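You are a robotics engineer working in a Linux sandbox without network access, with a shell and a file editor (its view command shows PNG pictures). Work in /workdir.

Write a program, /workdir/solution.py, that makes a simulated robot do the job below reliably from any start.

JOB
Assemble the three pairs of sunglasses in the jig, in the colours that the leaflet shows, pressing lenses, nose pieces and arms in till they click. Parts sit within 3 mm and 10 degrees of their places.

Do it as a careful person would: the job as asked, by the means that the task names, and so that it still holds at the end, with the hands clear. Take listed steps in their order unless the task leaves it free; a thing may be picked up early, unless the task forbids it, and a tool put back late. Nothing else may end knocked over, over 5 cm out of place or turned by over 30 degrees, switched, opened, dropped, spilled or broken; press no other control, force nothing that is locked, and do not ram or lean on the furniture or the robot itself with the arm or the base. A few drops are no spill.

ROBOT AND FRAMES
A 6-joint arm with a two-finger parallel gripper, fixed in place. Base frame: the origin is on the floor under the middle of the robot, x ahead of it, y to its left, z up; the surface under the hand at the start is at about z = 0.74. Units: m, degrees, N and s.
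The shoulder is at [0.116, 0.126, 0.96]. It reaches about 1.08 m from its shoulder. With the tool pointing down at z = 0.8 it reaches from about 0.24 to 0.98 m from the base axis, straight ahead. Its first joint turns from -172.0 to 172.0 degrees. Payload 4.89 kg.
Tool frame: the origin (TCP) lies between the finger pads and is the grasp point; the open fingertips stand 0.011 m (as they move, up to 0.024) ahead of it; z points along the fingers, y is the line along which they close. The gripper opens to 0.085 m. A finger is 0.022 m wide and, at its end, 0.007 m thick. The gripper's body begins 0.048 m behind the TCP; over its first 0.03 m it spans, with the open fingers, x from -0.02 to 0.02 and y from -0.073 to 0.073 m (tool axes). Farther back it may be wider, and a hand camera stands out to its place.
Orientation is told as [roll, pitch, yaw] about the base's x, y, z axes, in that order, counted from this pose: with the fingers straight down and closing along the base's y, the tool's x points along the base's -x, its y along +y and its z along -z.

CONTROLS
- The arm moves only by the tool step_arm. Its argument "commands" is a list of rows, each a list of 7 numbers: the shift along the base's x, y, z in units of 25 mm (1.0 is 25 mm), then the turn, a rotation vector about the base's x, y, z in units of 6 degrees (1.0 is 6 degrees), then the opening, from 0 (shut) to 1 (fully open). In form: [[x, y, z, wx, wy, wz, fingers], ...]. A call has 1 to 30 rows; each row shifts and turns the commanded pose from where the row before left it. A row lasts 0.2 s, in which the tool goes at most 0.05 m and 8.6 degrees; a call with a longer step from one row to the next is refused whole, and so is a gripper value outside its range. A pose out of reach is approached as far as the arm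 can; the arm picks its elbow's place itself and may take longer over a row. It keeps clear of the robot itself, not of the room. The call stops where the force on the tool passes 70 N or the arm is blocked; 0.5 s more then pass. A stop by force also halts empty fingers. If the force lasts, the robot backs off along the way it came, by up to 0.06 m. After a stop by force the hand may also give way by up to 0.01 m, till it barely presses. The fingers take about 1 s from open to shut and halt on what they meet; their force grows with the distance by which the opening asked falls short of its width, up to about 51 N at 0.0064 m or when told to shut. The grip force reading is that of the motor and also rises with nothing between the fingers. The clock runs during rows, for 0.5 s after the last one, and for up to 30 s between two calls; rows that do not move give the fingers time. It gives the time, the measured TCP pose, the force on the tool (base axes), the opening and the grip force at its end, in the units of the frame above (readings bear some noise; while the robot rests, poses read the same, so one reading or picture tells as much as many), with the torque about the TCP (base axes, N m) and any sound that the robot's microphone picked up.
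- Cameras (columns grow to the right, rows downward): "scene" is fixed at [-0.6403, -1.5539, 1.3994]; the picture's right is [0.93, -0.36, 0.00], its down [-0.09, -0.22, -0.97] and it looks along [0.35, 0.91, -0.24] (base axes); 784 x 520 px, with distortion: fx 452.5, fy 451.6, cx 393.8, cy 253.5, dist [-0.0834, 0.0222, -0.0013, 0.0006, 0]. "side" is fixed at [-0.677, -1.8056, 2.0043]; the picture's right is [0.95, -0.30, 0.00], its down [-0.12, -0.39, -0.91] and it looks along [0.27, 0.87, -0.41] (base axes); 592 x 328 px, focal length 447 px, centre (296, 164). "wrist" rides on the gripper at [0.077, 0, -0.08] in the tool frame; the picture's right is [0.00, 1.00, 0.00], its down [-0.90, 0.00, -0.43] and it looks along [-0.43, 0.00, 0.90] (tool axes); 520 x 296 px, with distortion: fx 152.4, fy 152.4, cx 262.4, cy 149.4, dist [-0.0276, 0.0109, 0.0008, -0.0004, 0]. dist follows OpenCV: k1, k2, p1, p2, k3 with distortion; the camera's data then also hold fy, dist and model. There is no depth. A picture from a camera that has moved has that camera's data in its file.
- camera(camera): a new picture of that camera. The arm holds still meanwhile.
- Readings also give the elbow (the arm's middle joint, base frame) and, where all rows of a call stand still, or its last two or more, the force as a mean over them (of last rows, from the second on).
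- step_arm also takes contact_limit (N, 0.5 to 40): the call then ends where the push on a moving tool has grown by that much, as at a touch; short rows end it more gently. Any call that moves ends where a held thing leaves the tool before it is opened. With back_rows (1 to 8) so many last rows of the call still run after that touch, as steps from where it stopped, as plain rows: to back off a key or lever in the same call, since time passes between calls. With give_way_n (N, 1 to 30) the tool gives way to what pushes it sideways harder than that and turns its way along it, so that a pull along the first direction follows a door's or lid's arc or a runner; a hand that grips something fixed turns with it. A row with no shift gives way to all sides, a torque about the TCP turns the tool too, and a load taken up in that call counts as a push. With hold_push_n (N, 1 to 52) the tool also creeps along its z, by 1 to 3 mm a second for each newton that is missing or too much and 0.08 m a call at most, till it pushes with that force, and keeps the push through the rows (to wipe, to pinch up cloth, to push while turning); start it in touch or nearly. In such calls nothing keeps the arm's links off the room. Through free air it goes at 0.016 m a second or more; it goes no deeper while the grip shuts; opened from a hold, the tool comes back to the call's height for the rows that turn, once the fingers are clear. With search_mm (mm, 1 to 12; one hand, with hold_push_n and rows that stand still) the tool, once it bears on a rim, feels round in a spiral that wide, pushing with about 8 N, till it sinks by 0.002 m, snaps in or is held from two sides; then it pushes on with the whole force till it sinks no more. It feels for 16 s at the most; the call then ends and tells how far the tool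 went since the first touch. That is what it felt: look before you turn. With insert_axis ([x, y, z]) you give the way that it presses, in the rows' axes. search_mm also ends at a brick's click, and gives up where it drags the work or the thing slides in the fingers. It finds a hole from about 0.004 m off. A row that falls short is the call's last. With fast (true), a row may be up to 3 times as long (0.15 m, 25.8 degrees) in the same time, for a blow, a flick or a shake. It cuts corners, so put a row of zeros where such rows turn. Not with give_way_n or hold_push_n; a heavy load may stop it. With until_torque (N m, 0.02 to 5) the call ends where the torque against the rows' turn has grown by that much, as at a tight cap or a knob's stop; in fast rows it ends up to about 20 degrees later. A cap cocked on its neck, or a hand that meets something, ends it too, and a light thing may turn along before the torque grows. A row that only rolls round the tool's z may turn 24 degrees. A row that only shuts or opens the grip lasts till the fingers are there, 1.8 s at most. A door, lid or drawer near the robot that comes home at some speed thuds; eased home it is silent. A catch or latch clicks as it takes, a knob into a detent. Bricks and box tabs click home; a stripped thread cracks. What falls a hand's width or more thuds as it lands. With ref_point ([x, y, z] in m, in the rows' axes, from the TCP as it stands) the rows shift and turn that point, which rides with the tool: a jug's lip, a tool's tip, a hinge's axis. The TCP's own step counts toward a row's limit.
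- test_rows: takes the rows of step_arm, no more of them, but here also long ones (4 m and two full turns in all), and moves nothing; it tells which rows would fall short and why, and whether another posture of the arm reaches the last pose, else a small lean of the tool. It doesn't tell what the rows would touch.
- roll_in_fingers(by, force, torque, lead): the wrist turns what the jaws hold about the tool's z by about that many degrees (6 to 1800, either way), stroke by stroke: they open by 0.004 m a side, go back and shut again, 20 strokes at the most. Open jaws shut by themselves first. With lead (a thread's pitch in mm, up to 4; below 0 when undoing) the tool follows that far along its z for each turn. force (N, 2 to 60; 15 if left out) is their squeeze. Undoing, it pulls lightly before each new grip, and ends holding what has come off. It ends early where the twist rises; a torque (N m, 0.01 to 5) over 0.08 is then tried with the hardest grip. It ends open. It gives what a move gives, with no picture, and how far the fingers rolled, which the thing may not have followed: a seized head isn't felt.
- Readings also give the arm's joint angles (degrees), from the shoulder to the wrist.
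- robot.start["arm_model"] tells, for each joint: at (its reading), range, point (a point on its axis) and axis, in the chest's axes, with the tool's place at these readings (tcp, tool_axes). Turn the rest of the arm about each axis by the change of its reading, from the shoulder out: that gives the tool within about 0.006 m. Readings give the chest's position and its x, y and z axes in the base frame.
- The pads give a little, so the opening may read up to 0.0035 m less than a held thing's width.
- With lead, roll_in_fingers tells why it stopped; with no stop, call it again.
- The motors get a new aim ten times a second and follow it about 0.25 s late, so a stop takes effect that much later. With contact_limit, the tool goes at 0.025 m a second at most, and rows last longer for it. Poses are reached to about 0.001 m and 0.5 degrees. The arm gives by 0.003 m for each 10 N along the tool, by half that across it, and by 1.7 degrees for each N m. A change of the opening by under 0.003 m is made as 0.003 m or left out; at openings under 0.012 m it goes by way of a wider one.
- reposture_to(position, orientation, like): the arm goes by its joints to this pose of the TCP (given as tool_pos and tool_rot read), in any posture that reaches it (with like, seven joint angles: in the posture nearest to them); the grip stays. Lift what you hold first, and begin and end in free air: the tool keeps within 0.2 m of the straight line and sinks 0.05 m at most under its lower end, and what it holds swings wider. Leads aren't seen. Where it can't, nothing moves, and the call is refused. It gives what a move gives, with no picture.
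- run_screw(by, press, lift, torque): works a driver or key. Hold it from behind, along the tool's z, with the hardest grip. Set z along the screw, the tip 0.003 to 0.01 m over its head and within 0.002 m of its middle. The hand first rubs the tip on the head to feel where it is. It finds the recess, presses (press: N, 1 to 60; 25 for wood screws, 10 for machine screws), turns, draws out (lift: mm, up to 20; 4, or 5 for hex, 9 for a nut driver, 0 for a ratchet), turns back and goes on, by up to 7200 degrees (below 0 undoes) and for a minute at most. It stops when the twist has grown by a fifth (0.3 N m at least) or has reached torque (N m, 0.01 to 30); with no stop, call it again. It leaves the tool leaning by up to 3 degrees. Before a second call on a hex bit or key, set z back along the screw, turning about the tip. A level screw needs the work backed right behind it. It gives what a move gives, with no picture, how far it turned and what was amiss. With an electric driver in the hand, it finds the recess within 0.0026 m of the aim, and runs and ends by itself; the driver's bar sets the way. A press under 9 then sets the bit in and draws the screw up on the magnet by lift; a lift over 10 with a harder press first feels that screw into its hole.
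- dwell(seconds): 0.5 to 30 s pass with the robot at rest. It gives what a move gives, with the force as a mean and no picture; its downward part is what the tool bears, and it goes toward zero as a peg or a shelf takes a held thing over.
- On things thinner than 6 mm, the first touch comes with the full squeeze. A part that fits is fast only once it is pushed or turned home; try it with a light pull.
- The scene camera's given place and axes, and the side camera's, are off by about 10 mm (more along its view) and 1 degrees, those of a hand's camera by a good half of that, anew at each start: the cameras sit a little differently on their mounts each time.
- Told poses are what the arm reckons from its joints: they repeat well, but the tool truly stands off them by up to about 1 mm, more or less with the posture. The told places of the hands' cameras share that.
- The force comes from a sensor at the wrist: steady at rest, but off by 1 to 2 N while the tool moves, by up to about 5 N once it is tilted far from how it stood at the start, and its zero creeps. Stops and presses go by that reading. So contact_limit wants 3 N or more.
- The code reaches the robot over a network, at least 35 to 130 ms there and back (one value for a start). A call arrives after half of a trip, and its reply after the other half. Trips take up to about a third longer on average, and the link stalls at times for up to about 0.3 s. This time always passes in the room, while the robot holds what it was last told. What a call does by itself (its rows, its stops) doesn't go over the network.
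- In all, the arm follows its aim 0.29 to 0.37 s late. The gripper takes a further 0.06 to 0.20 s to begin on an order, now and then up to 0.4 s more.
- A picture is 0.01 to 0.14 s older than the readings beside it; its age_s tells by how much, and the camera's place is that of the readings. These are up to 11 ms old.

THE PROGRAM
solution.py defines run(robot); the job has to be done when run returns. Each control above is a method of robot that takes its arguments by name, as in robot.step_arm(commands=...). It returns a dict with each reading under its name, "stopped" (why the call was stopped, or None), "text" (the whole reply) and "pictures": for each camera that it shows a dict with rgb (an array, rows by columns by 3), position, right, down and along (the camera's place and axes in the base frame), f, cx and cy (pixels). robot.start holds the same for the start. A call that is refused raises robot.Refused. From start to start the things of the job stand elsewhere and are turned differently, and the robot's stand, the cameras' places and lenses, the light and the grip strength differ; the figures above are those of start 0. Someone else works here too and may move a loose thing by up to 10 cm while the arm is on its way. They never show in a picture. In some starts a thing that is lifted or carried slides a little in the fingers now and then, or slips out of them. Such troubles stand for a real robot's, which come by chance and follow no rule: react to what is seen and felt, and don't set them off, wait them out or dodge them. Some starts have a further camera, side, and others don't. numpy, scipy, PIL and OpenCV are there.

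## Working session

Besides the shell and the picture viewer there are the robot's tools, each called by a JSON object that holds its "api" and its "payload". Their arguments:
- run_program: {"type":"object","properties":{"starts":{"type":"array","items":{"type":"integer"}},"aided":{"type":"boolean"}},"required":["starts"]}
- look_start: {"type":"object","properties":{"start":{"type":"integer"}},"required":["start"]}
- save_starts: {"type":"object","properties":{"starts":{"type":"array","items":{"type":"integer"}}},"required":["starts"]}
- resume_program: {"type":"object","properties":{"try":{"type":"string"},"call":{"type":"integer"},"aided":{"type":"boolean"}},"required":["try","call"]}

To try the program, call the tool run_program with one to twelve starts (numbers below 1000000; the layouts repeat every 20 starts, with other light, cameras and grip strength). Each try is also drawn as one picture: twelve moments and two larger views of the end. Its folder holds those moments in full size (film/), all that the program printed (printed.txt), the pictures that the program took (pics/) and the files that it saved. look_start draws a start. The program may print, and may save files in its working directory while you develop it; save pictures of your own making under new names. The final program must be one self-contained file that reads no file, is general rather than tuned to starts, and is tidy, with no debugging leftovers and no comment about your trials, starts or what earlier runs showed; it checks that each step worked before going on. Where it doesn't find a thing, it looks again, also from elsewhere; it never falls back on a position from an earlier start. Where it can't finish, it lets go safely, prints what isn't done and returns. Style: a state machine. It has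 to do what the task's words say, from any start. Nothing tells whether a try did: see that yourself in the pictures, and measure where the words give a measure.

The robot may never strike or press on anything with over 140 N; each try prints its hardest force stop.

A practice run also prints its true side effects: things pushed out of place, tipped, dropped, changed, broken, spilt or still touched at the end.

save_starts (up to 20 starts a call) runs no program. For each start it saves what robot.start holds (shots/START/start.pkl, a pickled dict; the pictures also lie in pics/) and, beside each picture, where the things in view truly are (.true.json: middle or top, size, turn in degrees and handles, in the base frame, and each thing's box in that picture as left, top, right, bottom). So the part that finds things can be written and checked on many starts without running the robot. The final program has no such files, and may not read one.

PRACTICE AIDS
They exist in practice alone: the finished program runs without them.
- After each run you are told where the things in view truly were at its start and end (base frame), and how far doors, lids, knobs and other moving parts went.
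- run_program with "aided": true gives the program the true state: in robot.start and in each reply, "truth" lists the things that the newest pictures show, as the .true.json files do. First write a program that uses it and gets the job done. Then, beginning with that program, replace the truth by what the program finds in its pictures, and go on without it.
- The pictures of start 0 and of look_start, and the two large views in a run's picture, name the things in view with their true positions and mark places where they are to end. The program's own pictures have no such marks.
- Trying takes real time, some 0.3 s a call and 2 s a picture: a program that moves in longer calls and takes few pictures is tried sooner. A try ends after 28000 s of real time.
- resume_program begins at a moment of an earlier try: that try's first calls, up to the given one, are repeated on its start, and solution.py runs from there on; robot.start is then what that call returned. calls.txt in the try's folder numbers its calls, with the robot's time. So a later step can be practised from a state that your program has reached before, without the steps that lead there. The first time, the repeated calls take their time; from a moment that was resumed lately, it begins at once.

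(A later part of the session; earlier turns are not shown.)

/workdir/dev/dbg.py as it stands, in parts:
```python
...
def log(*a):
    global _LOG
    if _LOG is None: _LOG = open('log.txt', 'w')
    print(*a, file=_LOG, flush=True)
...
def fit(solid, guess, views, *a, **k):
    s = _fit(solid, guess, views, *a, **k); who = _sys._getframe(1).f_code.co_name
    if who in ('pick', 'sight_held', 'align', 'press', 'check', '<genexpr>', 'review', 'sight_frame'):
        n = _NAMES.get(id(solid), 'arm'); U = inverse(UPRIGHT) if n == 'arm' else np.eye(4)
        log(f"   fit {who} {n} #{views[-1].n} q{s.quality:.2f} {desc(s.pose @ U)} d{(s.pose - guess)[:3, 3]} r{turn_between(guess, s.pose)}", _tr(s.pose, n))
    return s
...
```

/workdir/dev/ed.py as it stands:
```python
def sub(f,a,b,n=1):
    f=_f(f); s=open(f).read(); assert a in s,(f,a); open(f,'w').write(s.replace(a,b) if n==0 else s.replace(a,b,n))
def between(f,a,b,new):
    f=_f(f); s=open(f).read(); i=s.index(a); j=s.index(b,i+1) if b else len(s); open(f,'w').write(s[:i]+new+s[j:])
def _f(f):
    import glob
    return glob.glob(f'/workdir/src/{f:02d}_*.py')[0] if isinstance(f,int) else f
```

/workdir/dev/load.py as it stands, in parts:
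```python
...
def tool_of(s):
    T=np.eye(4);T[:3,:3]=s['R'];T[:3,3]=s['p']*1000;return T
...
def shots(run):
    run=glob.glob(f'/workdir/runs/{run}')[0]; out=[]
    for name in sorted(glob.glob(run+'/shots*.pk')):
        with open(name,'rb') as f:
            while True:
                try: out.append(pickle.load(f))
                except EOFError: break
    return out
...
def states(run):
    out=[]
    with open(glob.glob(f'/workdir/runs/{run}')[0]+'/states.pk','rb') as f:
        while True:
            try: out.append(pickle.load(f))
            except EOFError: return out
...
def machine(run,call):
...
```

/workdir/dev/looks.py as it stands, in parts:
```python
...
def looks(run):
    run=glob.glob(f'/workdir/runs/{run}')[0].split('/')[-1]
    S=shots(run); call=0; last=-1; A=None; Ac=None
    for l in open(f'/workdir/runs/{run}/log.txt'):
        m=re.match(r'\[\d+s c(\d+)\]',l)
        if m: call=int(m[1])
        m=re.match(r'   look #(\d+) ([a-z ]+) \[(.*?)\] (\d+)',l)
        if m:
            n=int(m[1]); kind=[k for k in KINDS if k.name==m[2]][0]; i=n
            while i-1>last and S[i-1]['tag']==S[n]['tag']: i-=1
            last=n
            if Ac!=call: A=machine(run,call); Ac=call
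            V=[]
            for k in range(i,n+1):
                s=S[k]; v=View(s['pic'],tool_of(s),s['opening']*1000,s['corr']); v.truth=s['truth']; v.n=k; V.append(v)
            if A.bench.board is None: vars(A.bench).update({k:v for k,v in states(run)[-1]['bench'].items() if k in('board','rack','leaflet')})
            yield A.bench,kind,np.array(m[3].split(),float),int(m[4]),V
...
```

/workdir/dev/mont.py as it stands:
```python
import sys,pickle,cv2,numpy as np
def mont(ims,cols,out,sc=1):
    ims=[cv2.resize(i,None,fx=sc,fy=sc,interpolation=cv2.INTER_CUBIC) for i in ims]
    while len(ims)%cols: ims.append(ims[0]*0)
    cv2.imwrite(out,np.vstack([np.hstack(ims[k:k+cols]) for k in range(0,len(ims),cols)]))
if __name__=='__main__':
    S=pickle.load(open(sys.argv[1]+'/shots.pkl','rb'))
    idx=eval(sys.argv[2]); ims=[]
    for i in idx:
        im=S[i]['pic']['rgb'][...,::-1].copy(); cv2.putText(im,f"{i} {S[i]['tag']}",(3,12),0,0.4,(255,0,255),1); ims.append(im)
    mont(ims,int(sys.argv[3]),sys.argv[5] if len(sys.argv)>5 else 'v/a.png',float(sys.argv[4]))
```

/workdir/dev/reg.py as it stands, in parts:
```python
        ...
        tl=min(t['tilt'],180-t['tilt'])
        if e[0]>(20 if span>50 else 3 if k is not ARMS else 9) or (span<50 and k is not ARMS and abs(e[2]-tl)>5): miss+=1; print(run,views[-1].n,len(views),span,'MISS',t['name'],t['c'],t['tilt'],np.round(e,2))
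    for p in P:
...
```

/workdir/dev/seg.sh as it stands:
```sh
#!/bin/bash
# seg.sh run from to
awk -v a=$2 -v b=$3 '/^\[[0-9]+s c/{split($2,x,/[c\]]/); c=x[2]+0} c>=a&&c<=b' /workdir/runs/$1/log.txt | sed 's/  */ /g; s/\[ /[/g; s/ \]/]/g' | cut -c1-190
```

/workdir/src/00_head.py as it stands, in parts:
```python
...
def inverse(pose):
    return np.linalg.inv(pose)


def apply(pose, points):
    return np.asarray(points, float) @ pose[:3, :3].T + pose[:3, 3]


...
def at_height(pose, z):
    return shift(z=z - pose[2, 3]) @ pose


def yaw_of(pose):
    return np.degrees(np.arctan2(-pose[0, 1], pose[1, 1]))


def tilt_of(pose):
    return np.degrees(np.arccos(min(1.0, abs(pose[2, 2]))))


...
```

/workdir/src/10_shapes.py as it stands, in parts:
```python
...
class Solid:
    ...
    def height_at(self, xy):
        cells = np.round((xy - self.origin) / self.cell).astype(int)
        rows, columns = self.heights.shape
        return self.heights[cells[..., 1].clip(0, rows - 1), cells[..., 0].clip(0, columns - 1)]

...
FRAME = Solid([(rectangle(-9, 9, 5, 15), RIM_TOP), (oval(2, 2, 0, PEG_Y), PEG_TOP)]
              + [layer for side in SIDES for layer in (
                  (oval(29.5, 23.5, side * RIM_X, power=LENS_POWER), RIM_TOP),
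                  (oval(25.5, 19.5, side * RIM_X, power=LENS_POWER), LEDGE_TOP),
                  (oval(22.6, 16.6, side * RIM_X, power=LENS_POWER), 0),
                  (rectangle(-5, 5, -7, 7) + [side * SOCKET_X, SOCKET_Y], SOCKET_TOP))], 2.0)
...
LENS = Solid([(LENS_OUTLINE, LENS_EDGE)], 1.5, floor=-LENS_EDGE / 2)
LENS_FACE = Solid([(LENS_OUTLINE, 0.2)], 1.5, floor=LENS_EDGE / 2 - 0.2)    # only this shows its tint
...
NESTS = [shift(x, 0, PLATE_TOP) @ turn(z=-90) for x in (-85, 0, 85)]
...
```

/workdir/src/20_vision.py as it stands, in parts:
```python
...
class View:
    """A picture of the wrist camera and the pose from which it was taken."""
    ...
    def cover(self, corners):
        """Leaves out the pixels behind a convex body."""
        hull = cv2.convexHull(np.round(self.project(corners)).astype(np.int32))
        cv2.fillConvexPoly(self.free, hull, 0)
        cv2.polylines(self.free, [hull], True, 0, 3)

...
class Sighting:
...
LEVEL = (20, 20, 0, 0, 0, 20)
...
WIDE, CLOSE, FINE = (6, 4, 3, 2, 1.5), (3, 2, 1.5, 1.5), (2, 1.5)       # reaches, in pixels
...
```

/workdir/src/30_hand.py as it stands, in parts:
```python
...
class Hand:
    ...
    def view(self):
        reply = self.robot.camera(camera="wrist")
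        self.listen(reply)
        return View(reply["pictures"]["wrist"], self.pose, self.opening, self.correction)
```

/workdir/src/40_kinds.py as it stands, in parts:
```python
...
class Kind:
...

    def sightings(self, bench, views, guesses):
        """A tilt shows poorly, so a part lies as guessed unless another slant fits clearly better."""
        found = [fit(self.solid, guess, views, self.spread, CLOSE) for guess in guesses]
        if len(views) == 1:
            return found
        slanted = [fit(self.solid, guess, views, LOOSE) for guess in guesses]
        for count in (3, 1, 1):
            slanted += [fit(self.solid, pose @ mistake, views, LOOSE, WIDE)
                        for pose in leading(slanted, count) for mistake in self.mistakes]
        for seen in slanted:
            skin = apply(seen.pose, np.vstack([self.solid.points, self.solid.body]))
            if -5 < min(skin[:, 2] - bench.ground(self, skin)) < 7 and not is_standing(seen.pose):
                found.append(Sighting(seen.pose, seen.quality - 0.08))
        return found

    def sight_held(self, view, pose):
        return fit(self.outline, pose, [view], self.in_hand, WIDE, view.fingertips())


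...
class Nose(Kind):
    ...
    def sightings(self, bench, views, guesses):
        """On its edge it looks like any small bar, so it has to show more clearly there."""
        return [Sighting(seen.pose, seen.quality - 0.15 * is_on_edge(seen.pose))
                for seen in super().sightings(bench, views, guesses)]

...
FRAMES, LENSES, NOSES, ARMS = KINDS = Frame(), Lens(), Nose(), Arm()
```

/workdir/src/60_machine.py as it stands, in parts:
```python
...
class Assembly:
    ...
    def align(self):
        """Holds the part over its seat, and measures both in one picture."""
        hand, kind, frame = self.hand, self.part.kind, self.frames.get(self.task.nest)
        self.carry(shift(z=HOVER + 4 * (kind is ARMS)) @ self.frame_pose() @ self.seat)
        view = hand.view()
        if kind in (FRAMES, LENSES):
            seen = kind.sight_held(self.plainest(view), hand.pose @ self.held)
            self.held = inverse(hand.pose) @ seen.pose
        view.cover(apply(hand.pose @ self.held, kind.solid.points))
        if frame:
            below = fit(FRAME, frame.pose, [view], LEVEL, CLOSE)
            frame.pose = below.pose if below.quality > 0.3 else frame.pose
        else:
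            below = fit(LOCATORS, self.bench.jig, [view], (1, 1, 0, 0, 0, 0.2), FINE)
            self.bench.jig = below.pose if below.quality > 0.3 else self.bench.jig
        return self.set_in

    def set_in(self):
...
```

```bash
cd /workdir && dev/seg.sh 037_start31 253 346 | grep -v "choose\|plan\|locate\|gauge\|look\|set_aside\|\] pick" | cut -c1-150; echo; dev/seg.sh 037_start31 700 750 | grep -v "push (5" | cut -c1-160; echo;  dev/seg.sh 037_start31 1138 1300 | grep -v "push (5" | cut -c1-160
```

```text
 blue [2.2 3.9 7.5] q0.80 [678.7 -445.6 763.8] y-88.6 t5.0 | true-est [-0.7 0.6 -0.8] y-91.0 t0
 grip [-0. 0. 18.6] y-0.0 t0.0 38.0 45.0 6.0 False False take [680.1 -446.4 782.3] y-88.6 t5.0
 fit pick lens #84 q0.88 [678.5 -446. 763.8] y-89.6 t5.0 d[-0.2 -0.4 0.] r[0. 0. -1.] | true-est [-0.5 1. -0.8] y-91.0 t0
 feel False [680.1 -447.7 782.6] y-89.5 t5.0 [0.5 -0.2 -1.1] miss [157.8 -310. 5.]
 grip 34.0 -> 37.6 18.6N [680.4 -447.7 782.8] y-89.6 t4.8 [4.3 -1. -1.]
 feel True [683.8 -439.9 784.] y-89.6 t0.0 [0.8 -0.5 -0.4] miss [163.3 -302.2 11.]
 blue [2.2 3.9 7.5] q0.81 [684.7 -438.2 762.3] y-90.9 t2.4 | true-est [-0.7 0.2 0.7] y-91.0 t0
 grip [-0. -0. 16.8] y90.0 t0.0 50.0 57.0 6.0 False False take [685.2 -437.8 779.1] y-0.8 t2.4
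 fit pick lens #88 q0.88 [685.3 -438.2 762.3] y-91.3 t2.4 d[0.7 -0. 0.] r[-0. 0. -0.4] | true-est [-1.3 0.2 0.7] y-91.0 t0
 feel False [686.1 -437.6 779.2] y-1.0 t2.6 [-0.1 -0.1 -0.8] miss [164.8 -301.5 1.5]
 grip 46.0 -> 50.0 20.7N [686.1 -437.6 779.3] y-1.0 t2.6 [0.3 -0.1 -0.6]
 feel True [684.9 -438.7 779.8] y0.4 t0.5 [0. -0.5 -0.2] miss [164.2 -302. 9.]
 blue [1.5 3.8 8.2] q0.78 [683.5 -439.3 762.6] y-89.2 t2.7 | true-est [0.5 1.3 0.4] y-89.0 t0
 grip [-0. 0. 18.6] y-0.0 t0.0 38.0 45.0 6.0 False False take [683.4 -440.2 781.2] y-89.2 t2.7
 fit pick lens #92 q0.95 [683.6 -439.9 762.6] y-89.2 t2.7 d[0.2 -0.5 0.] r[0. 0. 0.] | true-est [0.4 1.9 0.4] y-89.0 t0
 feel False [683.9 -442.1 782.] y-89.1 t2.6 [0.5 -0.3 -1.5] miss [163.4 -304.2 4.3]
 grip 34.0 -> 38.0 22.0N [683.9 -442.1 782.1] y-89.1 t2.7 [0.5 -0.4 -1.2]
 feel True [685. -440.5 782.7] y-89.6 t0.1 [0.5 -0.4 -0.6] miss [164.6 -302.4 9.4]
 blue [1.3 3.6 8.] q0.80 [685. -438.3 763.8] y92.3 t5.0 | true-est [0. 0.3 -0.8] y-90.0 t0
 grip [0. -0. 18.6] y180.0 t0.0 38.0 45.0 6.0 False False take [686.4 -439. 782.3] y-87.7 t5.0
 fit pick lens #96 q0.87 [684.9 -438.9 763.8] y91.4 t5.0 d[-0. -0.7 0.] r[-0. -0. -1.] | true-est [0.1 0.9 -0.8] y-90.0 t0
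 feel False [686.2 -440.5 782.6] y-88.5 t4.9 [0.1 -0.1 -1.3] miss [163.9 -302.8 5.]
 grip 34.0 -> 38.0 18.2N [686.2 -440.5 782.7] y-88.5 t4.9 [0.3 -0.2 -0.9]
 feel True [684.4 -440.3 784.] y-89.5 t0.4 [0.4 -0.7 0.] miss [163.9 -302.8 11.2]
 blue [1.3 3.6 8.] q0.82 [684.5 -438.7 763.5] y89.0 t0.0 | true-est [-0.5 0.7 -0.5] y-91.0 t0
 grip [0. -0. 18.6] y180.0 t0.0 38.0 45.0 0.0 True False take [684.5 -438.7 782.1] y-91.0 t0.0
 fit pick lens #100 q0.86 [684.1 -439. 763.5] y89.2 t0.0 d[-0.4 -0.3 0.] r[0. 0. 0.2] | true-est [-0.1 1. -0.5] y-91.0 t0
 feel False [683.3 -439.4 782.2] y-90.6 t0.4 [0.4 -0.3 -0.4] miss [162.7 -302.6 4.5]
 grip 34.0 -> 38.0 18.6N [683.2 -439.4 782.3] y-90.6 t0.4 [0.4 -0.6 -0.6]

[1059s c701] gauge nose piece of pair 3
 fit sight_held nose #157 q0.61 [489.7 13.5 767.7] y147.9 t0.1 d[0.6 -0.7 -0.] r[-0.1 0. -0.7] | true-est [-0.4 1.5 -0.1] y149.0 t0
[1059s c702] align nose piece of pair 3
 fit align frame #158 q0.38 [689.4 -170.7 750.9] y-89.9 t0.0 d[-0.3 -0.1 0.] r[0. 0. 0.] | true-est [0.6 0.7 -0.4] y-90.0 t0
[1066s c706] set_in nose piece of pair 3
 feel True [696.1 -171.8 786.8] y1.1 t0.5 [0.2 -0.5 0.] miss [0.7 -0.2 4.2]
 feel True [696. -171.6 786.4] y1.1 t0.5 [0.6 -0.8 0.1] miss [0.6 -0. 3.8]
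 feel True [695.7 -172.1 786.6] y1.1 t0.5 [0.5 -0.7 -0.1] miss [0.3 -0.5 4.]
 feel True [695.6 -171.7 786.2] y1.1 t0.5 [0.5 -0.2 0.] miss [0.2 -0.1 3.6]
[1103s c741] review nose piece of pair 3
 SETBACK it doesn't lie in its seat
[1113s c750] recover nose piece of pair 3

[1671s c1141] gauge red arm of pair 2
 feel True [531.3 -297.4 857.9] y0.5 t0.1 [0.7 -0.9 -0.1] miss [-76.6 -61.2 -16.1]
 fit sight_held arm #207 q0.90 [535.3 -297.6 759.6] y-89.6 t0.2 d[0. -0.1 0.] r[-0.2 -0. -0.] | true-est [1.2 0.4 0.1] y-89.0 t1
 fit sight_held arm #207 q0.96 [536.8 -297.6 759.7] y-89.6 t1.0 d[1.5 0. 0.1] r[0. -0.9 -0.] | true-est [0.7 0.4 0.2] y-89.0 t1
[1682s c1146] align red arm of pair 2
 fit align frame #208 q0.34 [603.3 -171.8 750.9] y-89.4 t0.0 d[-0.4 -2.5 0.] r[0. 0. 0.3] | true-est [1.7 1.8 -0.4] y-89.0 t0
[1684s c1149] set_in red arm of pair 2
 feel True [608.1 -239.7 880.9] y1.0 t0.6 [0.2 -0.4 -0.5] miss [0.4 -0.9 8.]
 feel True [607.9 -239.5 880.7] y1.0 t0.6 [0.3 -0.5 -0.3] miss [0.2 -0.7 7.8]
 feel True [607.9 -239.2 880.7] y1.0 t0.6 [0.4 -0.6 -0.5] miss [0.2 -0.4 7.8]
 feel True [607.3 -239.4 880.8] y1.0 t0.6 [0.5 -0.7 -0.4] miss [-0.4 -0.6 7.9]
 feel True [608.5 -238.5 880.7] y1.0 t0.6 [0.4 -0.2 -0.3] miss [0.8 0.3 7.8]
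 feel True [607.3 -238.9 880.9] y1.0 t0.6 [0.4 -1. -0.4] miss [-0.4 -0.1 8.]
 feel True [607. -238.2 880.9] y1.0 t0.6 [0.6 -0.4 -0.6] miss [-0.7 0.6 8.]
 feel True [607.9 -239.1 881.1] y1.0 t0.6 [0.4 -0.7 -0.7] miss [0.2 -0.3 8.2]
 feel True [609.2 -239.1 880.3] y1.0 t0.7 [0.2 -0.4 -0.8] miss [1.5 -0.1 7.4]
 feel True [607.5 -238.8 880.8] y1.0 t0.6 [0.7 -0.7 -0.7] miss [-0.2 -0. 7.9]
 feel True [608.2 -237.8 880.9] y1.0 t0.6 [0.2 -0.9 0.3] miss [0.5 1. 8.]
 feel True [607.1 -239.5 881.] y1.0 t0.6 [0.4 -0.3 -0.4] miss [-0.6 -0.7 8.1]
 feel True [606.5 -238.3 880.9] y1.0 t0.6 [0.1 -0.5 -0.4] miss [-1.2 0.5 8.]
 feel True [608.5 -239.8 881.] y1.0 t0.6 [0.4 -0.6 0.2] miss [0.8 -1. 8.1]
 SETBACK it doesn't go into its seat
[1800s c1259] recover red arm of pair 2
[1801s c1260] gauge red arm of pair 2
 feel True [532. -298.3 858.] y0.6 t1.0 [0.3 -0.9 -0.3] miss [-76.6 -59.3 -14.9]
 fit sight_held arm #209 q0.94 [535.4 -298.3 759.9] y-89.5 t0.3 d[0. -0.3 0.] r[-0.2 -0. 0.] | true-est [-0.1 0.1 -0.2] y-89.0 t0
 fit sight_held arm #209 q0.96 [534.8 -298.3 759.9] y-89.5 t0.5 d[-0.5 -0. -0.] r[-0. 0.3 0.] | true-est [0. 0.1 -0.2] y-89.0 t0
[1809s c1265] align red arm of pair 2
 fit align frame #210 q0.36 [603.1 -172.2 750.9] y-89.7 t0.0 d[-0.2 -0.4 0.] r[0. 0. -0.3] | true-est [1.9 2.2 -0.4] y-89.0 t0
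[1811s c1268] set_in red arm of pair 2
 feel True [607.8 -239.9 880.9] y0.6 t0.9 [0.2 -0.6 0.] miss [0.1 0.1 7.9]
 feel True [607.8 -239.7 880.7] y0.6 t0.8 [0.1 -0.8 -0.2] miss [0.1 0.1 7.7]
 feel True [607.9 -240.1 881.] y0.6 t0.9 [0.3 -0.5 -0.3] miss [0.2 -0.1 8.]
 feel True [607.4 -240.1 880.9] y0.6 t0.9 [0.3 -0.9 -0.3] miss [-0.3 -0.1 7.9]
 feel True [607.7 -239.4 881.] y0.6 t0.9 [0.1 -0.7 -0.1] miss [-0. 0.6 8.]
 feel True [607.7 -240.4 880.9] y0.6 t0.9 [0.1 -1. -0.5] miss [-0. -0.4 7.9]
 feel True [607.5 -239.6 880.8] y0.6 t0.9 [0.5 -0.7 -0.2] miss [-0.2 0.4 7.8]
 feel True [607.3 -240.2 881.] y0.6 t0.9 [0.3 -0.7 0.] miss [-0.4 -0.2 8.]
 feel True [610. -239.7 879.7] y0.6 t0.9 [0.3 -0.5 -0.5] miss [2.3 0.3 6.7]
 !! heard: snap [610. -240. 873.2] y0.6 t1.0 [-0.6 0.4 5.] 4.0
```

```bash
cd /workdir && cat > dev/t2.py <<'E'
from load import *
import collections
class Glazed:
    def __init__(self,seats): self.seats=seats
    def edges_from(self,eye):
        points,directions=FRAME.edges_from(eye)
        for seat in self.seats:
            bare=LENS.height_at(apply(inverse(seat),points)[:,:2])==0
            edge,along=LENS_FACE.edges_from(apply(inverse(seat),eye))
            points,directions=np.vstack([points[bare],apply(seat,edge)]),np.vstack([directions[bare],along])
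        return points,directions
E=collections.defaultdict(list)
for run in sorted(glob.glob('/workdir/runs/03[67]*')):
    r=run.split('/')[-1]; S=shots(r); call=0; first={}; ST=states(r)
    states_=states
    for l in open(run+'/log.txt'):
        m=re.match(r'\[\d+s c(\d+)\]',l)
        if m: call=int(m[1])
        m=re.match(r'   fit align frame #(\d+)',l)
        if not m: continue
        A=machine(r,call); s=S[int(m[1])]; fr=A.frames[A.task.nest]
        T=[t for t in s['truth'] if 'frame' in t['name']]
        t=min(T,key=lambda t:np.linalg.norm(np.array(t['centre'][:2])*1000-fr.pose[:2,3]),default=None)
        if t is None or np.linalg.norm(np.array(t['centre'][:2])*1000-fr.pose[:2,3])>6: continue
        seats=[k.seat for k in A.tasks if k.done and k.kind is LENSES and k.nest==A.task.nest]
        nest=at_height(A.bench.jig@NESTS[A.task.nest],fr.pose[2,3])
        for name in ('now','nest','cover','glazed','both'):
            v=View(s['pic'],tool_of(s),s['opening']*1000,s['corr']); v.cover(apply(v.tool@A.held,A.part.kind.solid.points))
            for p in A.bench.parts:
                if p.fitted and p.kind is not FRAMES and (name=='cover' or name=='both' and p.kind is not LENSES): v.cover(apply(p.pose,p.kind.solid.points))
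            z=Sighting(nest,1) if name=='nest' else fit(Glazed(seats) if name in('glazed','both') else FRAME,fr.pose if name=='now' else nest,[v],LEVEL,CLOSE)
            E[A.part.kind.name+str(len(seats)),name].append(np.r_[np.array(t['centre'][:2])*1000-z.pose[:2,3],t['yaw']-yaw_of(z.pose),z.quality])
for k in sorted(E):
    a=np.array(E[k]); print(*k,len(a),'mean',a.mean(0),'sd',a[:,:3].std(0),'max',abs(a[:,:3]).max(0),'minq',a[:,3].min().round(2))
E
python dev/t2.py
```

```text
arm2 both 73 mean [ 0.55  0.51 -0.11  0.78] sd [0.62 0.77 0.33] max [2.26 2.64 0.71] minq 0.36
arm2 cover 73 mean [ 0.11  0.36 -0.07  0.81] sd [0.59 0.74 0.32] max [1.6  2.42 0.8 ] minq 0.46
arm2 glazed 73 mean [ 0.54  0.52 -0.11  0.75] sd [0.62 0.79 0.34] max [2.25 2.58 0.71] minq 0.37
arm2 nest 73 mean [-0.3   0.19  0.09  1.  ] sd [0.59 0.68 0.5 ] max [1.6  1.51 1.28] minq 1.0
arm2 now 73 mean [ 0.45  0.44 -0.1   0.5 ] sd [0.67 1.01 0.38] max [1.91 3.9  1.01] minq 0.34
lens0 both 36 mean [-0.04  0.4  -0.12  0.8 ] sd [0.54 0.66 0.21] max [1.19 2.35 0.54] minq 0.7
lens0 cover 36 mean [-0.04  0.4  -0.12  0.8 ] sd [0.54 0.66 0.21] max [1.19 2.35 0.54] minq 0.7
lens0 glazed 36 mean [-0.04  0.4  -0.12  0.8 ] sd [0.54 0.66 0.21] max [1.19 2.35 0.54] minq 0.7
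lens0 nest 36 mean [-0.06  0.14 -0.03  1.  ] sd [0.72 0.47 0.16] max [1.53 1.1  0.28] minq 1.0
lens0 now 36 mean [-0.04  0.4  -0.12  0.8 ] sd [0.54 0.67 0.21] max [1.19 2.35 0.54] minq 0.7
lens1 both 36 mean [0.16 0.31 0.05 0.63] sd [0.57 0.65 0.33] max [1.45 1.77 0.87] minq 0.48
lens1 cover 36 mean [0.16 0.16 0.02 0.79] sd [0.52 0.6  0.24] max [1.37 1.74 0.76] minq 0.61
lens1 glazed 36 mean [0.16 0.31 0.05 0.63] sd [0.57 0.65 0.33] max [1.45 1.77 0.87] minq 0.48
lens1 nest 36 mean [0.05 0.25 0.05 1.  ] sd [0.6  0.57 0.33] max [1.45 1.53 1.21] minq 1.0
lens1 now 36 mean [0.17 0.15 0.01 0.52] sd [0.53 0.59 0.23] max [1.38 1.72 0.7 ] minq 0.41
nose piece2 both 39 mean [ 0.7   0.16 -0.14  0.72] sd [0.64 0.62 0.37] max [1.67 2.01 1.06] minq 0.56
nose piece2 cover 39 mean [ 0.08  0.23 -0.08  0.73] sd [0.76 0.52 0.39] max [1.72 1.46 0.99] minq 0.57
nose piece2 glazed 39 mean [ 0.7   0.16 -0.14  0.72] sd [0.64 0.62 0.37] max [1.67 2.01 1.06] minq 0.56
nose piece2 nest 39 mean [0.   0.21 0.03 1.  ] sd [0.76 0.71 0.36] max [1.6  1.71 1.21] minq 1.0
nose piece2 now 39 mean [ 0.35  0.22 -0.08  0.49] sd [0.66 0.54 0.32] max [1.91 1.49 0.74] minq 0.37
```

```bash
cd /workdir && cat > dev/t.py <<'E'
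from ed import *
sub(60,'''        if frame:
            below = fit(FRAME, frame.pose, [view], LEVEL, CLOSE)
            frame.pose = below.pose if below.quality > 0.3 else frame.pose
''','''        if frame:
            for part in self.bench.parts:
                if part.fitted and part.kind is not FRAMES:
                    view.cover(apply(part.pose, part.kind.solid.points))
            nest = at_height(self.bench.jig @ NESTS[self.task.nest], frame.pose[2, 3])
            below = fit(FRAME, nest, [view], LEVEL, CLOSE)
            frame.pose = below.pose if below.quality > 0.4 else frame.pose
''')
sub(40,'''    def sight_held(self, view, pose):
        """It is taken to be turned''','''    def sightings(self, bench, views, guesses):
        """Its curved face can feign a slight tilt."""
        return [Sighting(seen.pose, seen.quality - 0.06 * (0.8 < tilt_of(seen.pose) < 8))
                for seen in super().sightings(bench, views, guesses)]

    def sight_held(self, view, pose):
        """It is taken to be turned''')
E
grep -c "feign" src/40_kinds.py; PYTHONPATH=$PYTHONPATH:dev python dev/t.py; sed -i 's/abs(e\[2\]-tl)>5)/abs(e[2]-tl)>(5 if tl else 0.8))/' dev/reg.py
(python dev/reg.py lens 037_start31 037_start28 036_start22 > /tmp/a.txt & python dev/reg.py lens 037_start33 036_start39 036_start23 036_start21 > /tmp/b.txt; wait); cat /tmp/a.txt /tmp/b.txt
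```

```text
0
037_start31 111 3 24 MISS green lens [ 600. -437.  763.] 0 [1.6 0.7 6. ]
total 51 missed 1 phantoms 0 cpu 1.1 3.6
total 57 missed 0 phantoms 0 cpu 1.1 3.7
```

```bash
cd /workdir && ls && ls src dev && wc -l src/*.py && cat dev/mk.sh && cat dev/dbg.py
```

```text
dev
lay.py
pics
runs
shots
solution.py
src
start0
v
dev:
brief.py
cal.pkl
cal0.py
cal1.py
corr.pkl
crop.py
dbg.py
drop.py
e1.py
ed.py
fix.pkl
gl.py
hues.py
lay.py
load.py
looks.py
mk.sh
mont.py
mounts.pkl
ov.py
parts.py
q.py
rect.py
refine.py
reg.py
seg.sh
show.py
slips.py
t.py
t1.py
t2.py
t3.py
t4.py
t5.py
t6.py
t7.py
t8.py
t9.py
white.py
why.py
x1.py
x2.py
x3.py
x4.py
x5.py
x6.py
xlib.py

src:
00_head.py
10_shapes.py
20_vision.py
25_fixtures.py
27_leaflet.py
30_hand.py
40_kinds.py
50_bench.py
60_machine.py
  101 src/00_head.py
  161 src/10_shapes.py
  267 src/20_vision.py
   60 src/25_fixtures.py
   35 src/27_leaflet.py
  152 src/30_hand.py
  327 src/40_kinds.py
  239 src/50_bench.py
  503 src/60_machine.py
 1845 total
#!/bin/bash
# mk.sh [extra files]: builds solution.py from src plus extras
cd /workdir
python - "$@" <<'P'
import glob,sys
parts=[open(f).read().strip('\n') for f in sorted(glob.glob('src/*.py'))+sys.argv[1:]]
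open('solution.py','w').write('\n\n\n'.join(parts)+'\n')
P
python -c "import solution" && wc -l solution.py


# ======== development hooks
import pickle as _pk, time as _time
np.set_printoptions(precision=1, suppress=True, linewidth=170)
_LOG = None
_SHOTS = []
def log(*a):
    global _LOG
    if _LOG is None: _LOG = open('log.txt', 'w')
    print(*a, file=_LOG, flush=True)
def desc(T): return f"{T[:3,3]} y{yaw_of(T):.1f} t{tilt_of(T):.1f}"
def _view(self, tag=''):
    import sys
    r = self.robot.camera(camera="wrist"); pic = r["pictures"]["wrist"]; self.listen(r); 'heard' in r['text'] and log('   !! camera', re.findall("heard:.*", r["text"]))
    tag = tag or '/'.join(sys._getframe(k).f_code.co_name for k in (3, 2, 1))
    self.truth = r.get('truth')
    with open(f'shots{len(_SHOTS) // 50:02d}.pk', 'ab') as f:
        _pk.dump(dict(tag=tag, pic=pic, p=self.pose[:3, 3] / 1000, R=self.pose[:3, :3], opening=self.opening / 1000, truth=self.truth, corr=self.correction), f)
    _SHOTS.append(tag)
    v = View(pic, self.pose, self.opening, self.correction); v.n = len(_SHOTS) - 1
    return v
Hand.view = _view
import sys as _sys
_A = [None]
def _tr(pose, name):
    T = [t for t in (getattr(_A[0].hand, 'truth', None) or []) if name in t['name']]
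    if not T: return ''
    c = apply(pose, {'nose': [0, -7, 4.5], 'frame': [0, 0, 6.5], 'arm': [8.4, 68.3, 0]}.get(name, [0, 0, 0]))
    t = min(T, key=lambda t: np.linalg.norm(np.array(t['centre']) * 1000 - c))
    return f"| true-est {np.array(t['centre']) * 1000 - c} y{t['yaw']} t{t['tilt']}"
_NAMES = {id(FRAME): 'frame', id(LENS): 'lens', id(NOSE): 'nose', id(ARM): 'arm', id(LOCATORS): 'loc'}
_fit = fit
def fit(solid, guess, views, *a, **k):
    s = _fit(solid, guess, views, *a, **k); who = _sys._getframe(1).f_code.co_name
    if who in ('pick', 'sight_held', 'align', 'press', 'check', '<genexpr>', 'review', 'sight_frame'):
        n = _NAMES.get(id(solid), 'arm'); U = inverse(UPRIGHT) if n == 'arm' else np.eye(4)
        log(f"   fit {who} {n} #{views[-1].n} q{s.quality:.2f} {desc(s.pose @ U)} d{(s.pose - guess)[:3, 3]} r{turn_between(guess, s.pose)}", _tr(s.pose, n))
    return s
def _wrap(cls, name, after):
    f = getattr(cls, name)
    def g(self, *a, **k):
        r = f(self, *a, **k); after(self, r, *a); return r
    setattr(cls, name, g)
def _miss():
    A = _A[0]
    if not A.task or A.seat is None: return ''
    goal = A.frame_pose() @ A.seat
    return f"miss {((A.hand.pose @ (A.held if A.held is not None else shift(z=23.9))) - goal)[:3, 3]}"
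_wrap(Hand, 'feel', lambda h, r, *a: log('   feel', r, desc(h.pose), h.force, _miss()))
_wrap(Hand, 'push', lambda h, r, *a: log('   push', a, r, desc(h.pose), 'peak', h.peak, _miss(), setattr(h, 'peak', np.zeros(3)) or ''))
_wrap(Hand, 'grip', lambda h, r, *a: h.squeeze > 3 and log(f'   grip {h.asked:.1f} -> {h.opening:.1f} {h.squeeze}N', desc(h.pose), h.force))
def _read(h, r, reply):
    h.t = reply['t']; h.calls = getattr(h, 'calls', -1) + 1
    if h.force[2] > getattr(h, 'peak', -np.ones(3) * 99)[2]: h.peak = h.force
    for l in reply['text'].split('\n'):
        if l.startswith('heard') or (l.startswith('stopped') and "row's line" not in l): log('   !!', l[:90], desc(h.pose), h.force, h.opening)
_wrap(Hand, 'read', _read)
_wrap(Bench, 'look_for', lambda b, r, kind, spot, span, *a: log(f'   look #{len(_SHOTS) - 1}', kind.name, spot, span, *[f"\n      {p.colour()} {p.shade * 10} q{p.quality:.2f} {desc(p.pose)} {_tr(p.pose, kind.name.split()[0])}" for p in r]))
class _Count:
    def __init__(self, robot): self.r, self.n = robot, 0
    def __getattr__(self, k):
        a = getattr(self.r, k)
        if k not in ('step_arm', 'camera', 'test_rows', 'dwell'): return a
        def g(**kw):
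            self.n += 1; return a(**kw)
        return g
RESUME, MAXFAIL, MAXT = None, 14, 3500
def _dump(A, state):
    b, h = A.bench, A.hand
    ix = lambda l, x: None if x is None or x not in l else l.index(x)
    d = dict(call=A.robot.n, state=state.__name__,
             bench={k: v for k, v in vars(b).items() if k not in ('hand', 'parts')},
             hand={k: getattr(h, k) for k in ('aim', 'asked', 'mount', 'correction', 'clicked')},
             parts=[dict(vars(p), kind=KINDS.index(p.kind)) for p in b.parts], tasks=[dict(vars(t), kind=KINDS.index(t.kind), fitted=None) for t in A.tasks],
             frames={k: ix(b.parts, p) for k, p in A.frames.items()}, part=ix(b.parts, A.part), task=ix(A.tasks, A.task), grip=A.grip and vars(A.grip),
             own={k: v for k, v in vars(A).items() if v is None or isinstance(v, (np.ndarray, int, float, bool, np.generic))})
    with open('states.pk', 'ab') as f: _pk.dump(d, f)
def _restore(A, run, call):
    with open(f'/workdir/runs/{run}/states.pk', 'rb') as f:
        d = _pk.load(f)
        while d['call'] != call: d = _pk.load(f)
    vars(A).update(d['own']); vars(A.bench).update(d['bench']); vars(A.hand).update(d['hand'])
    P = A.bench.parts = [_part(p) for p in d['parts']]
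    A.tasks = [Task(**dict(t, kind=KINDS[t['kind']], fitted=_fitted(t, P, A.bench))) for t in d['tasks']]
    A.frames = {k: P[i] for k, i in d['frames'].items()}
    A.part = None if d['part'] is None else P[d['part']]; A.task = None if d['task'] is None else A.tasks[d['task']]
    A.grip = d['grip'] and Grip(**d['grip']); A.robot.n = call
    return getattr(A, d['state'])
def _begin(self):
    _A[0] = self
    self.robot = self.hand.robot = _Count(self.robot)
    return _restore(self, *RESUME) if RESUME else self.survey
def _run(self, state=None, until=None):
    state = state or _begin(self)
    while state:
        if self.hand.t > MAXT: break
        if until and state.__name__ in until: return state
        t0 = _time.process_time(); log(f"[{self.hand.t:.0f}s c{self.robot.n}] {state.__name__} {self.task or ''}"); _dump(self, state)
        try:
            was = state; state = state()
            if was == self.plan and state == self.pick: g = self.grip; log('   grip', desc(g.tool), g.width, g.opening, round(g.cost, 1), g.direct, g.grounded, 'take', desc(self.part.pose @ g.tool))
            if was == self.review: g = self.frame_pose() @ self.seat; log('   lies', f'#{len(_SHOTS) - 1}', (self.part.pose - g)[:2, 3], round(wrapped(yaw_of(self.part.pose) - yaw_of(g)), 1), _tr(self.part.pose, self.part.kind.name.split()[0]))
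            if was == self.take_stock: log('   edge', self.bench.left_edge - self.bench.jig[1, 3], desc(self.bench.leaflet), desc(self.bench.board), desc(self.bench.jig))
        except (Setback, self.robot.Refused) as trouble:
            print(f"{self.hand.t:.0f}s {state.__name__} {self.task or 'getting ready'}: {str(trouble)[:70]}"); log('   SETBACK', trouble)
            self.failed, state = state, self.finish if state == self.recover else self.recover
            _A.append(1)
            if len(_A) > MAXFAIL: break
        if _time.process_time() - t0 > 8: log('   cpu', round(_time.process_time() - t0))
    _pk.dump(dict(jig=self.bench.jig, leaflet=self.bench.leaflet, board=self.bench.board, rack=self.bench.rack, corr=self.hand.correction, grey=self.bench.grey), open('bench.pk', 'wb'))
    self.hand.view('end')
Assembly.run = _run
def _part(p):
    p = dict(p, kind=KINDS[p['kind']])
    if 'colour' in p: p['shade'] = np.array(p['kind'].palette.get(p.pop('colour'), (1, 1, 1)))
    p.pop('sure', 0)
    return Part(**p)
def _fitted(t, P, b):
    return min((p for p in P if p.kind is KINDS[t['kind']]), key=lambda p: apart(p.pose, b.jig @ NESTS[t['nest']] @ t['seat'])) if t['done'] else None
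```

```bash
cd /workdir && cat src/00_head.py src/10_shapes.py
```

```text
"""Assembles three pairs of sunglasses in a jig, in the colours that the leaflet shows.

Lengths are in millimetres, angles in degrees and forces in newtons. A pose is a 4 x 4 matrix
in the robot's base frame. Everything is found with the wrist camera, by fitting the outlines
of simple solids to the edges in its pictures. The state machine is the class Assembly.
"""
import contextlib
import copy
import functools
import itertools
import re
from dataclasses import dataclass, field

import cv2
import numpy as np
from scipy import ndimage
from scipy.optimize import linprog
from scipy.spatial.distance import cdist
from scipy.spatial.transform import Rotation


class Setback(Exception):
    """A step did not work out; the state machine decides how to go on."""


class NoRoom(Setback):
    """A move was not begun, as the hand would not get through."""


# ---------------------------------------------------------------- poses

def shift(x=0.0, y=0.0, z=0.0):
    pose = np.eye(4)
    pose[:3, 3] = x, y, z
    return pose


def turn(x=0.0, y=0.0, z=0.0):
    """The turn by a rotation vector."""
    pose = np.eye(4)
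    pose[:3, :3] = cv2.Rodrigues(np.radians([x, y, z]))[0]
    return pose


def moved(pose, change):
    """The pose shifted and turned by six numbers, in its own axes."""
    return pose @ shift(*change[:3]) @ turn(*change[3:6])


def inverse(pose):
    return np.linalg.inv(pose)


def apply(pose, points):
    return np.asarray(points, float) @ pose[:3, :3].T + pose[:3, 3]


def place_of(pose):
    return pose[:3, 3].copy()


def placed(pose, place):
    """The same orientation at another place."""
    return shift(*(place - pose[:3, 3])) @ pose


def at_height(pose, z):
    return shift(z=z - pose[2, 3]) @ pose


def yaw_of(pose):
    return np.degrees(np.arctan2(-pose[0, 1], pose[1, 1]))


def tilt_of(pose):
    return np.degrees(np.arccos(min(1.0, abs(pose[2, 2]))))


def turn_between(start, end):
    """The rotation vector, in base axes, that leads from one orientation to the other."""
    return Rotation.from_matrix(end[:3, :3] @ start[:3, :3].T).as_rotvec(degrees=True)


def apart(one, other):
    """The level distance between two poses."""
    return np.linalg.norm(one[:2, 3] - other[:2, 3])


def wrapped(angle, period=360.0):
    return (angle + period / 2) % period - period / 2


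def unit(vectors):
    return vectors / (np.linalg.norm(vectors, axis=-1, keepdims=True) + 1e-9)


def downward(x, y, z, yaw=0.0, pitch=0.0):
    """A tool pose with the fingers down; a negative pitch swings them away from the camera."""
    return shift(x, y, z) @ turn(z=yaw) @ turn(y=180 + pitch)


# ---------------------------------------------------------------- shapes of the parts

def rectangle(x0, x1, y0, y1):
    return np.array([[x0, y0], [x1, y0], [x1, y1], [x0, y1]], float)


def oval(half_x, half_y, x=0.0, y=0.0, power=2.0):
    angle = np.linspace(0, 2 * np.pi, 72, endpoint=False)
    cos, sin = np.cos(angle), np.sin(angle)
    radius = (abs(cos / half_x) ** power + abs(sin / half_y) ** power) ** (-1 / power)
    return np.c_[x + radius * cos, y + radius * sin]


def along_outline(outline, spacing):
    """Evenly spaced points on a closed outline, and its direction at each."""
    sides = np.roll(outline, -1, axis=0) - outline
    ends = np.cumsum(np.linalg.norm(sides, axis=1))
    way = np.arange(spacing / 2, ends[-1], spacing)
    side = np.searchsorted(ends, way)
    direction = unit(sides)[side]
    return outline[side] + sides[side] - direction * (ends[side] - way)[:, None], direction


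class Solid:
    """A part made of upright prisms that stand on z = floor.

    Each layer is (outline, height). Later layers replace earlier ones, so height 0 cuts a hole.
    With crisp_top, the edges of the top face show even where they lie before the part itself.
    """

    RAY_STEPS = np.r_[np.arange(0.1, 2, 0.2), np.arange(2, 8, 0.6), np.arange(8, 40, 1.5)]

    def __init__(self, layers, spacing, floor=0.0, cell=0.1, crisp_top=False):
        corners = np.vstack([outline for outline, _ in layers])
        self.origin, self.cell, self.floor = corners.min(0) - 1, cell, floor
        self.radius = np.linalg.norm(corners, axis=1).max()
        self.face = floor + layers[0][1]
        self.middle = np.r_[corners.min(0) + corners.max(0), floor + self.face] / 2
        columns, rows = ((corners.max(0) + 1 - self.origin) / cell).astype(int)
        self.heights = np.zeros((rows, columns), np.float32)
        for outline, height in layers:
            cells = np.round((outline - self.origin) / cell).astype(np.int32)
            cv2.fillPoly(self.heights, [cells], float(height))
        points, directions = [], []
        for outline, _ in layers:
            xy, direction = along_outline(outline, spacing)
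            across = direction[:, ::-1] * [3 * cell, -3 * cell]
            low, high = np.sort([self.height_at(xy + across), self.height_at(xy - across)], axis=0)
            for level in (low, high):
                points.append(np.c_[xy, floor + level][high > low])
                directions.append(np.c_[direction, 0 * level][high > low])
        self.points, self.directions = np.vstack(points), np.vstack(directions)
        self.crisp = crisp_top & (self.points[:, 2] > self.points[:, 2].max() - 0.1)
        every = int(spacing / cell)
        inner = ndimage.minimum_filter(self.heights, int(1.6 / cell))[::every, ::every]
        self.body = np.c_[self.origin + np.argwhere(inner)[:, ::-1] * every * cell,
                          floor + inner[inner > 0] / 2]

    def beyond(self, y):
        """The same solid, with only what lies beyond a y showing."""
        part, kept = copy.copy(self), self.points[:, 1] > y
        part.points, part.directions = self.points[kept], self.directions[kept]
        part.crisp, part.body = self.crisp[kept], self.body[self.body[:, 1] > y]
        return part

    def height_at(self, xy):
        cells = np.round((xy - self.origin) / self.cell).astype(int)
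        rows, columns = self.heights.shape
        return self.heights[cells[..., 1].clip(0, rows - 1), cells[..., 0].clip(0, columns - 1)]

    def contains(self, points):
        level = points[..., 2] - self.floor
        return (level > 0) & (level < self.height_at(points[..., :2]))

    def blocks(self, starts, rays):
        """Whether each ray, leaving its start, runs through the solid."""
        return self.contains(starts[:, None] + rays[:, None] * self.RAY_STEPS[:, None]).any(1)

    def edges_from(self, eye):
        """The edge points, with their directions, that stand out as seen from the eye."""
        rays = unit(eye - self.points)
        across = unit(np.cross(rays, self.directions)) * 3 * self.cell
        one, other = (self.blocks(side, rays) | self.blocks(side, -rays)
                      for side in (self.points + across, self.points - across))
        shown = (one != other) | (self.crisp & (rays[:, 2] > 0.3))
        return self.points[shown], self.directions[shown]

    @functools.cache
    def plan(self, roll):
        """Its edges as seen from above, around its middle, when it is rolled about its y."""
        points, directions = self.edges_from(apply(turn(y=-roll), [0, 0, 1e5]))
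        return apply(turn(y=roll), points - self.middle), apply(turn(y=roll), directions)


class Edge:
    """A single straight edge, which can be fitted like a solid."""

    def __init__(self, start, end):
        self.points = np.linspace(start, end, 7)

    def edges_from(self, eye):
        return self.points, unit(np.gradient(self.points, axis=0))


SIDES = (-1, 1)
TABLE_ABOUT = 740.0
LENS_POWER = 3.0            # lenses and rims are superellipses
LENS_LONG, LENS_SHORT = 50.0, 38.0
LENS_EDGE, LENS_UNDER, LENS_OVER = 1.3, 1.3, 1.4    # edge thickness; faces from its middle
RIM_X, RIM_TOP, LEDGE_TOP, LENS_SEAT = 34.0, 4.5, 1.8, 3.6
PEG_Y, PEG_TOP, PEG_WIDTH = 10.0, 10.5, 4.0
SOCKET_X, SOCKET_Y, SOCKET_TOP, SOCKET_FLOOR = 67.0, 8.0, 12.9, 4.3
NOSE_WIDTH, NOSE_LONG, NOSE_HIGH = 12.4, 24.7, 9.0
ARM_THICK, ARM_LONG = 4.0, 136.5
PLATE_TOP, BOARD_TOP, POST_TOP, RACK_TOP, SLOT_FLOOR = 10.0, 8.0, 22.0, 40.0, 5.0

# A frame lies on its front; x runs from lens to lens, y towards the brow.
FRAME = Solid([(rectangle(-9, 9, 5, 15), RIM_TOP), (oval(2, 2, 0, PEG_Y), PEG_TOP)]
              + [layer for side in SIDES for layer in (
                  (oval(29.5, 23.5, side * RIM_X, power=LENS_POWER), RIM_TOP),
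                  (oval(25.5, 19.5, side * RIM_X, power=LENS_POWER), LEDGE_TOP),
                  (oval(22.6, 16.6, side * RIM_X, power=LENS_POWER), 0),
                  (rectangle(-5, 5, -7, 7) + [side * SOCKET_X, SOCKET_Y], SOCKET_TOP))], 2.0)
LENS_OUTLINE = oval(LENS_LONG / 2, LENS_SHORT / 2, power=LENS_POWER)
LENS = Solid([(LENS_OUTLINE, LENS_EDGE)], 1.5, floor=-LENS_EDGE / 2)
LENS_FACE = Solid([(LENS_OUTLINE, 0.2)], 1.5, floor=LENS_EDGE / 2 - 0.2)    # only this shows its tint
# A nose piece's origin lies under its hole; its pads point along -y.
NOSE = Solid([(oval(5.7, 5.7), NOSE_HIGH), (oval(2.3, 2.3), 0)]
             + [(rectangle(side * 4.15, side * 6.2, -19, -4), NOSE_HIGH) for side in SIDES],
             0.8, crisp_top=True)
# An arm's origin is the end of its tenon; y runs along it and its hook bends towards x.
ARM = Solid([(np.array([[4, 0], [4, 8.5], [6, 8.5], [3.6, 100.6], [12.7, 122.8], [22.6, ARM_LONG],
                        [15.6, ARM_LONG], [3.5, 122.8], [-3.6, 100.6], [-6, 8.5], [-4, 8.5],
                        [-4, 0]]), ARM_THICK)], 1.5, floor=-ARM_THICK / 2)
RACKED_ARM = ARM.beyond(RACK_TOP)
SHOULDERS = [Edge((side * 6, 8.5, -0.6), (side * 6, 8.5, 0.6)) for side in SIDES]
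UPRIGHT = turn(z=-90) @ turn(x=90)      # stands an arm up, its hook towards -y

# The fixtures' origins lie on the table, under their middles; x runs along them.
PLATE = Solid([(rectangle(-124, 124, -89, 89), PLATE_TOP)], 4.0, cell=0.4)
NESTS = [shift(x, 0, PLATE_TOP) @ turn(z=-90) for x in (-85, 0, 85)]
LOCATORS = Solid([(outline + nest[:2, 3], height)
                  for nest in NESTS for side in SIDES
                  for chamfer, height in ((0, 1.7), (2, 3.8))
                  for outline in (rectangle(24.2 + chamfer, 29.4, side * 26, side * 42),
                                  rectangle(-24.2 - chamfer, -29.4, side * 26, side * 42),
                                  rectangle(0, 16, side * (72.4 + chamfer), side * 77.6))],
                 2.0, floor=PLATE_TOP)
BOARD = Solid([(rectangle(-114, 114, -69.5, 69.5), BOARD_TOP)], 4.0, cell=0.4)
POST = Solid([(oval(12, 12), POST_TOP)], 1.5, floor=-POST_TOP)
POST_ROWS = (32.5, -32.5)
POSTS = [shift(x, y, POST_TOP) for y in POST_ROWS for x in (-85, 0, 85)]
RACK = Solid([(rectangle(-115.3, 115.3, -16.1, 16.1), RACK_TOP)], 4.0, cell=0.4)
FULL_RACK = Solid([(rectangle(-128, 128, -8, 8), SLOT_FLOOR + ARM_LONG)], 4.0, cell=0.4)
SLOTS = [shift(x, 0, SLOT_FLOOR) @ turn(z=yaw) @ UPRIGHT
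         for x in range(-100, 101, 40) for yaw in (0, 180)]

# The leaflet's origin is its middle; x runs up the page and y to the reader's left.
LEAFLET = Solid([(rectangle(-147, 147, -210, 210), 0.5)], 6.0, floor=-0.5, cell=0.5, crisp_top=True)
STAND = Solid([(rectangle(-152, 150, -212, 212), 150)], 6.0, floor=-147, cell=0.5)
ON_STAND = shift(z=5.5) @ turn(y=-60) @ shift(x=147)
```

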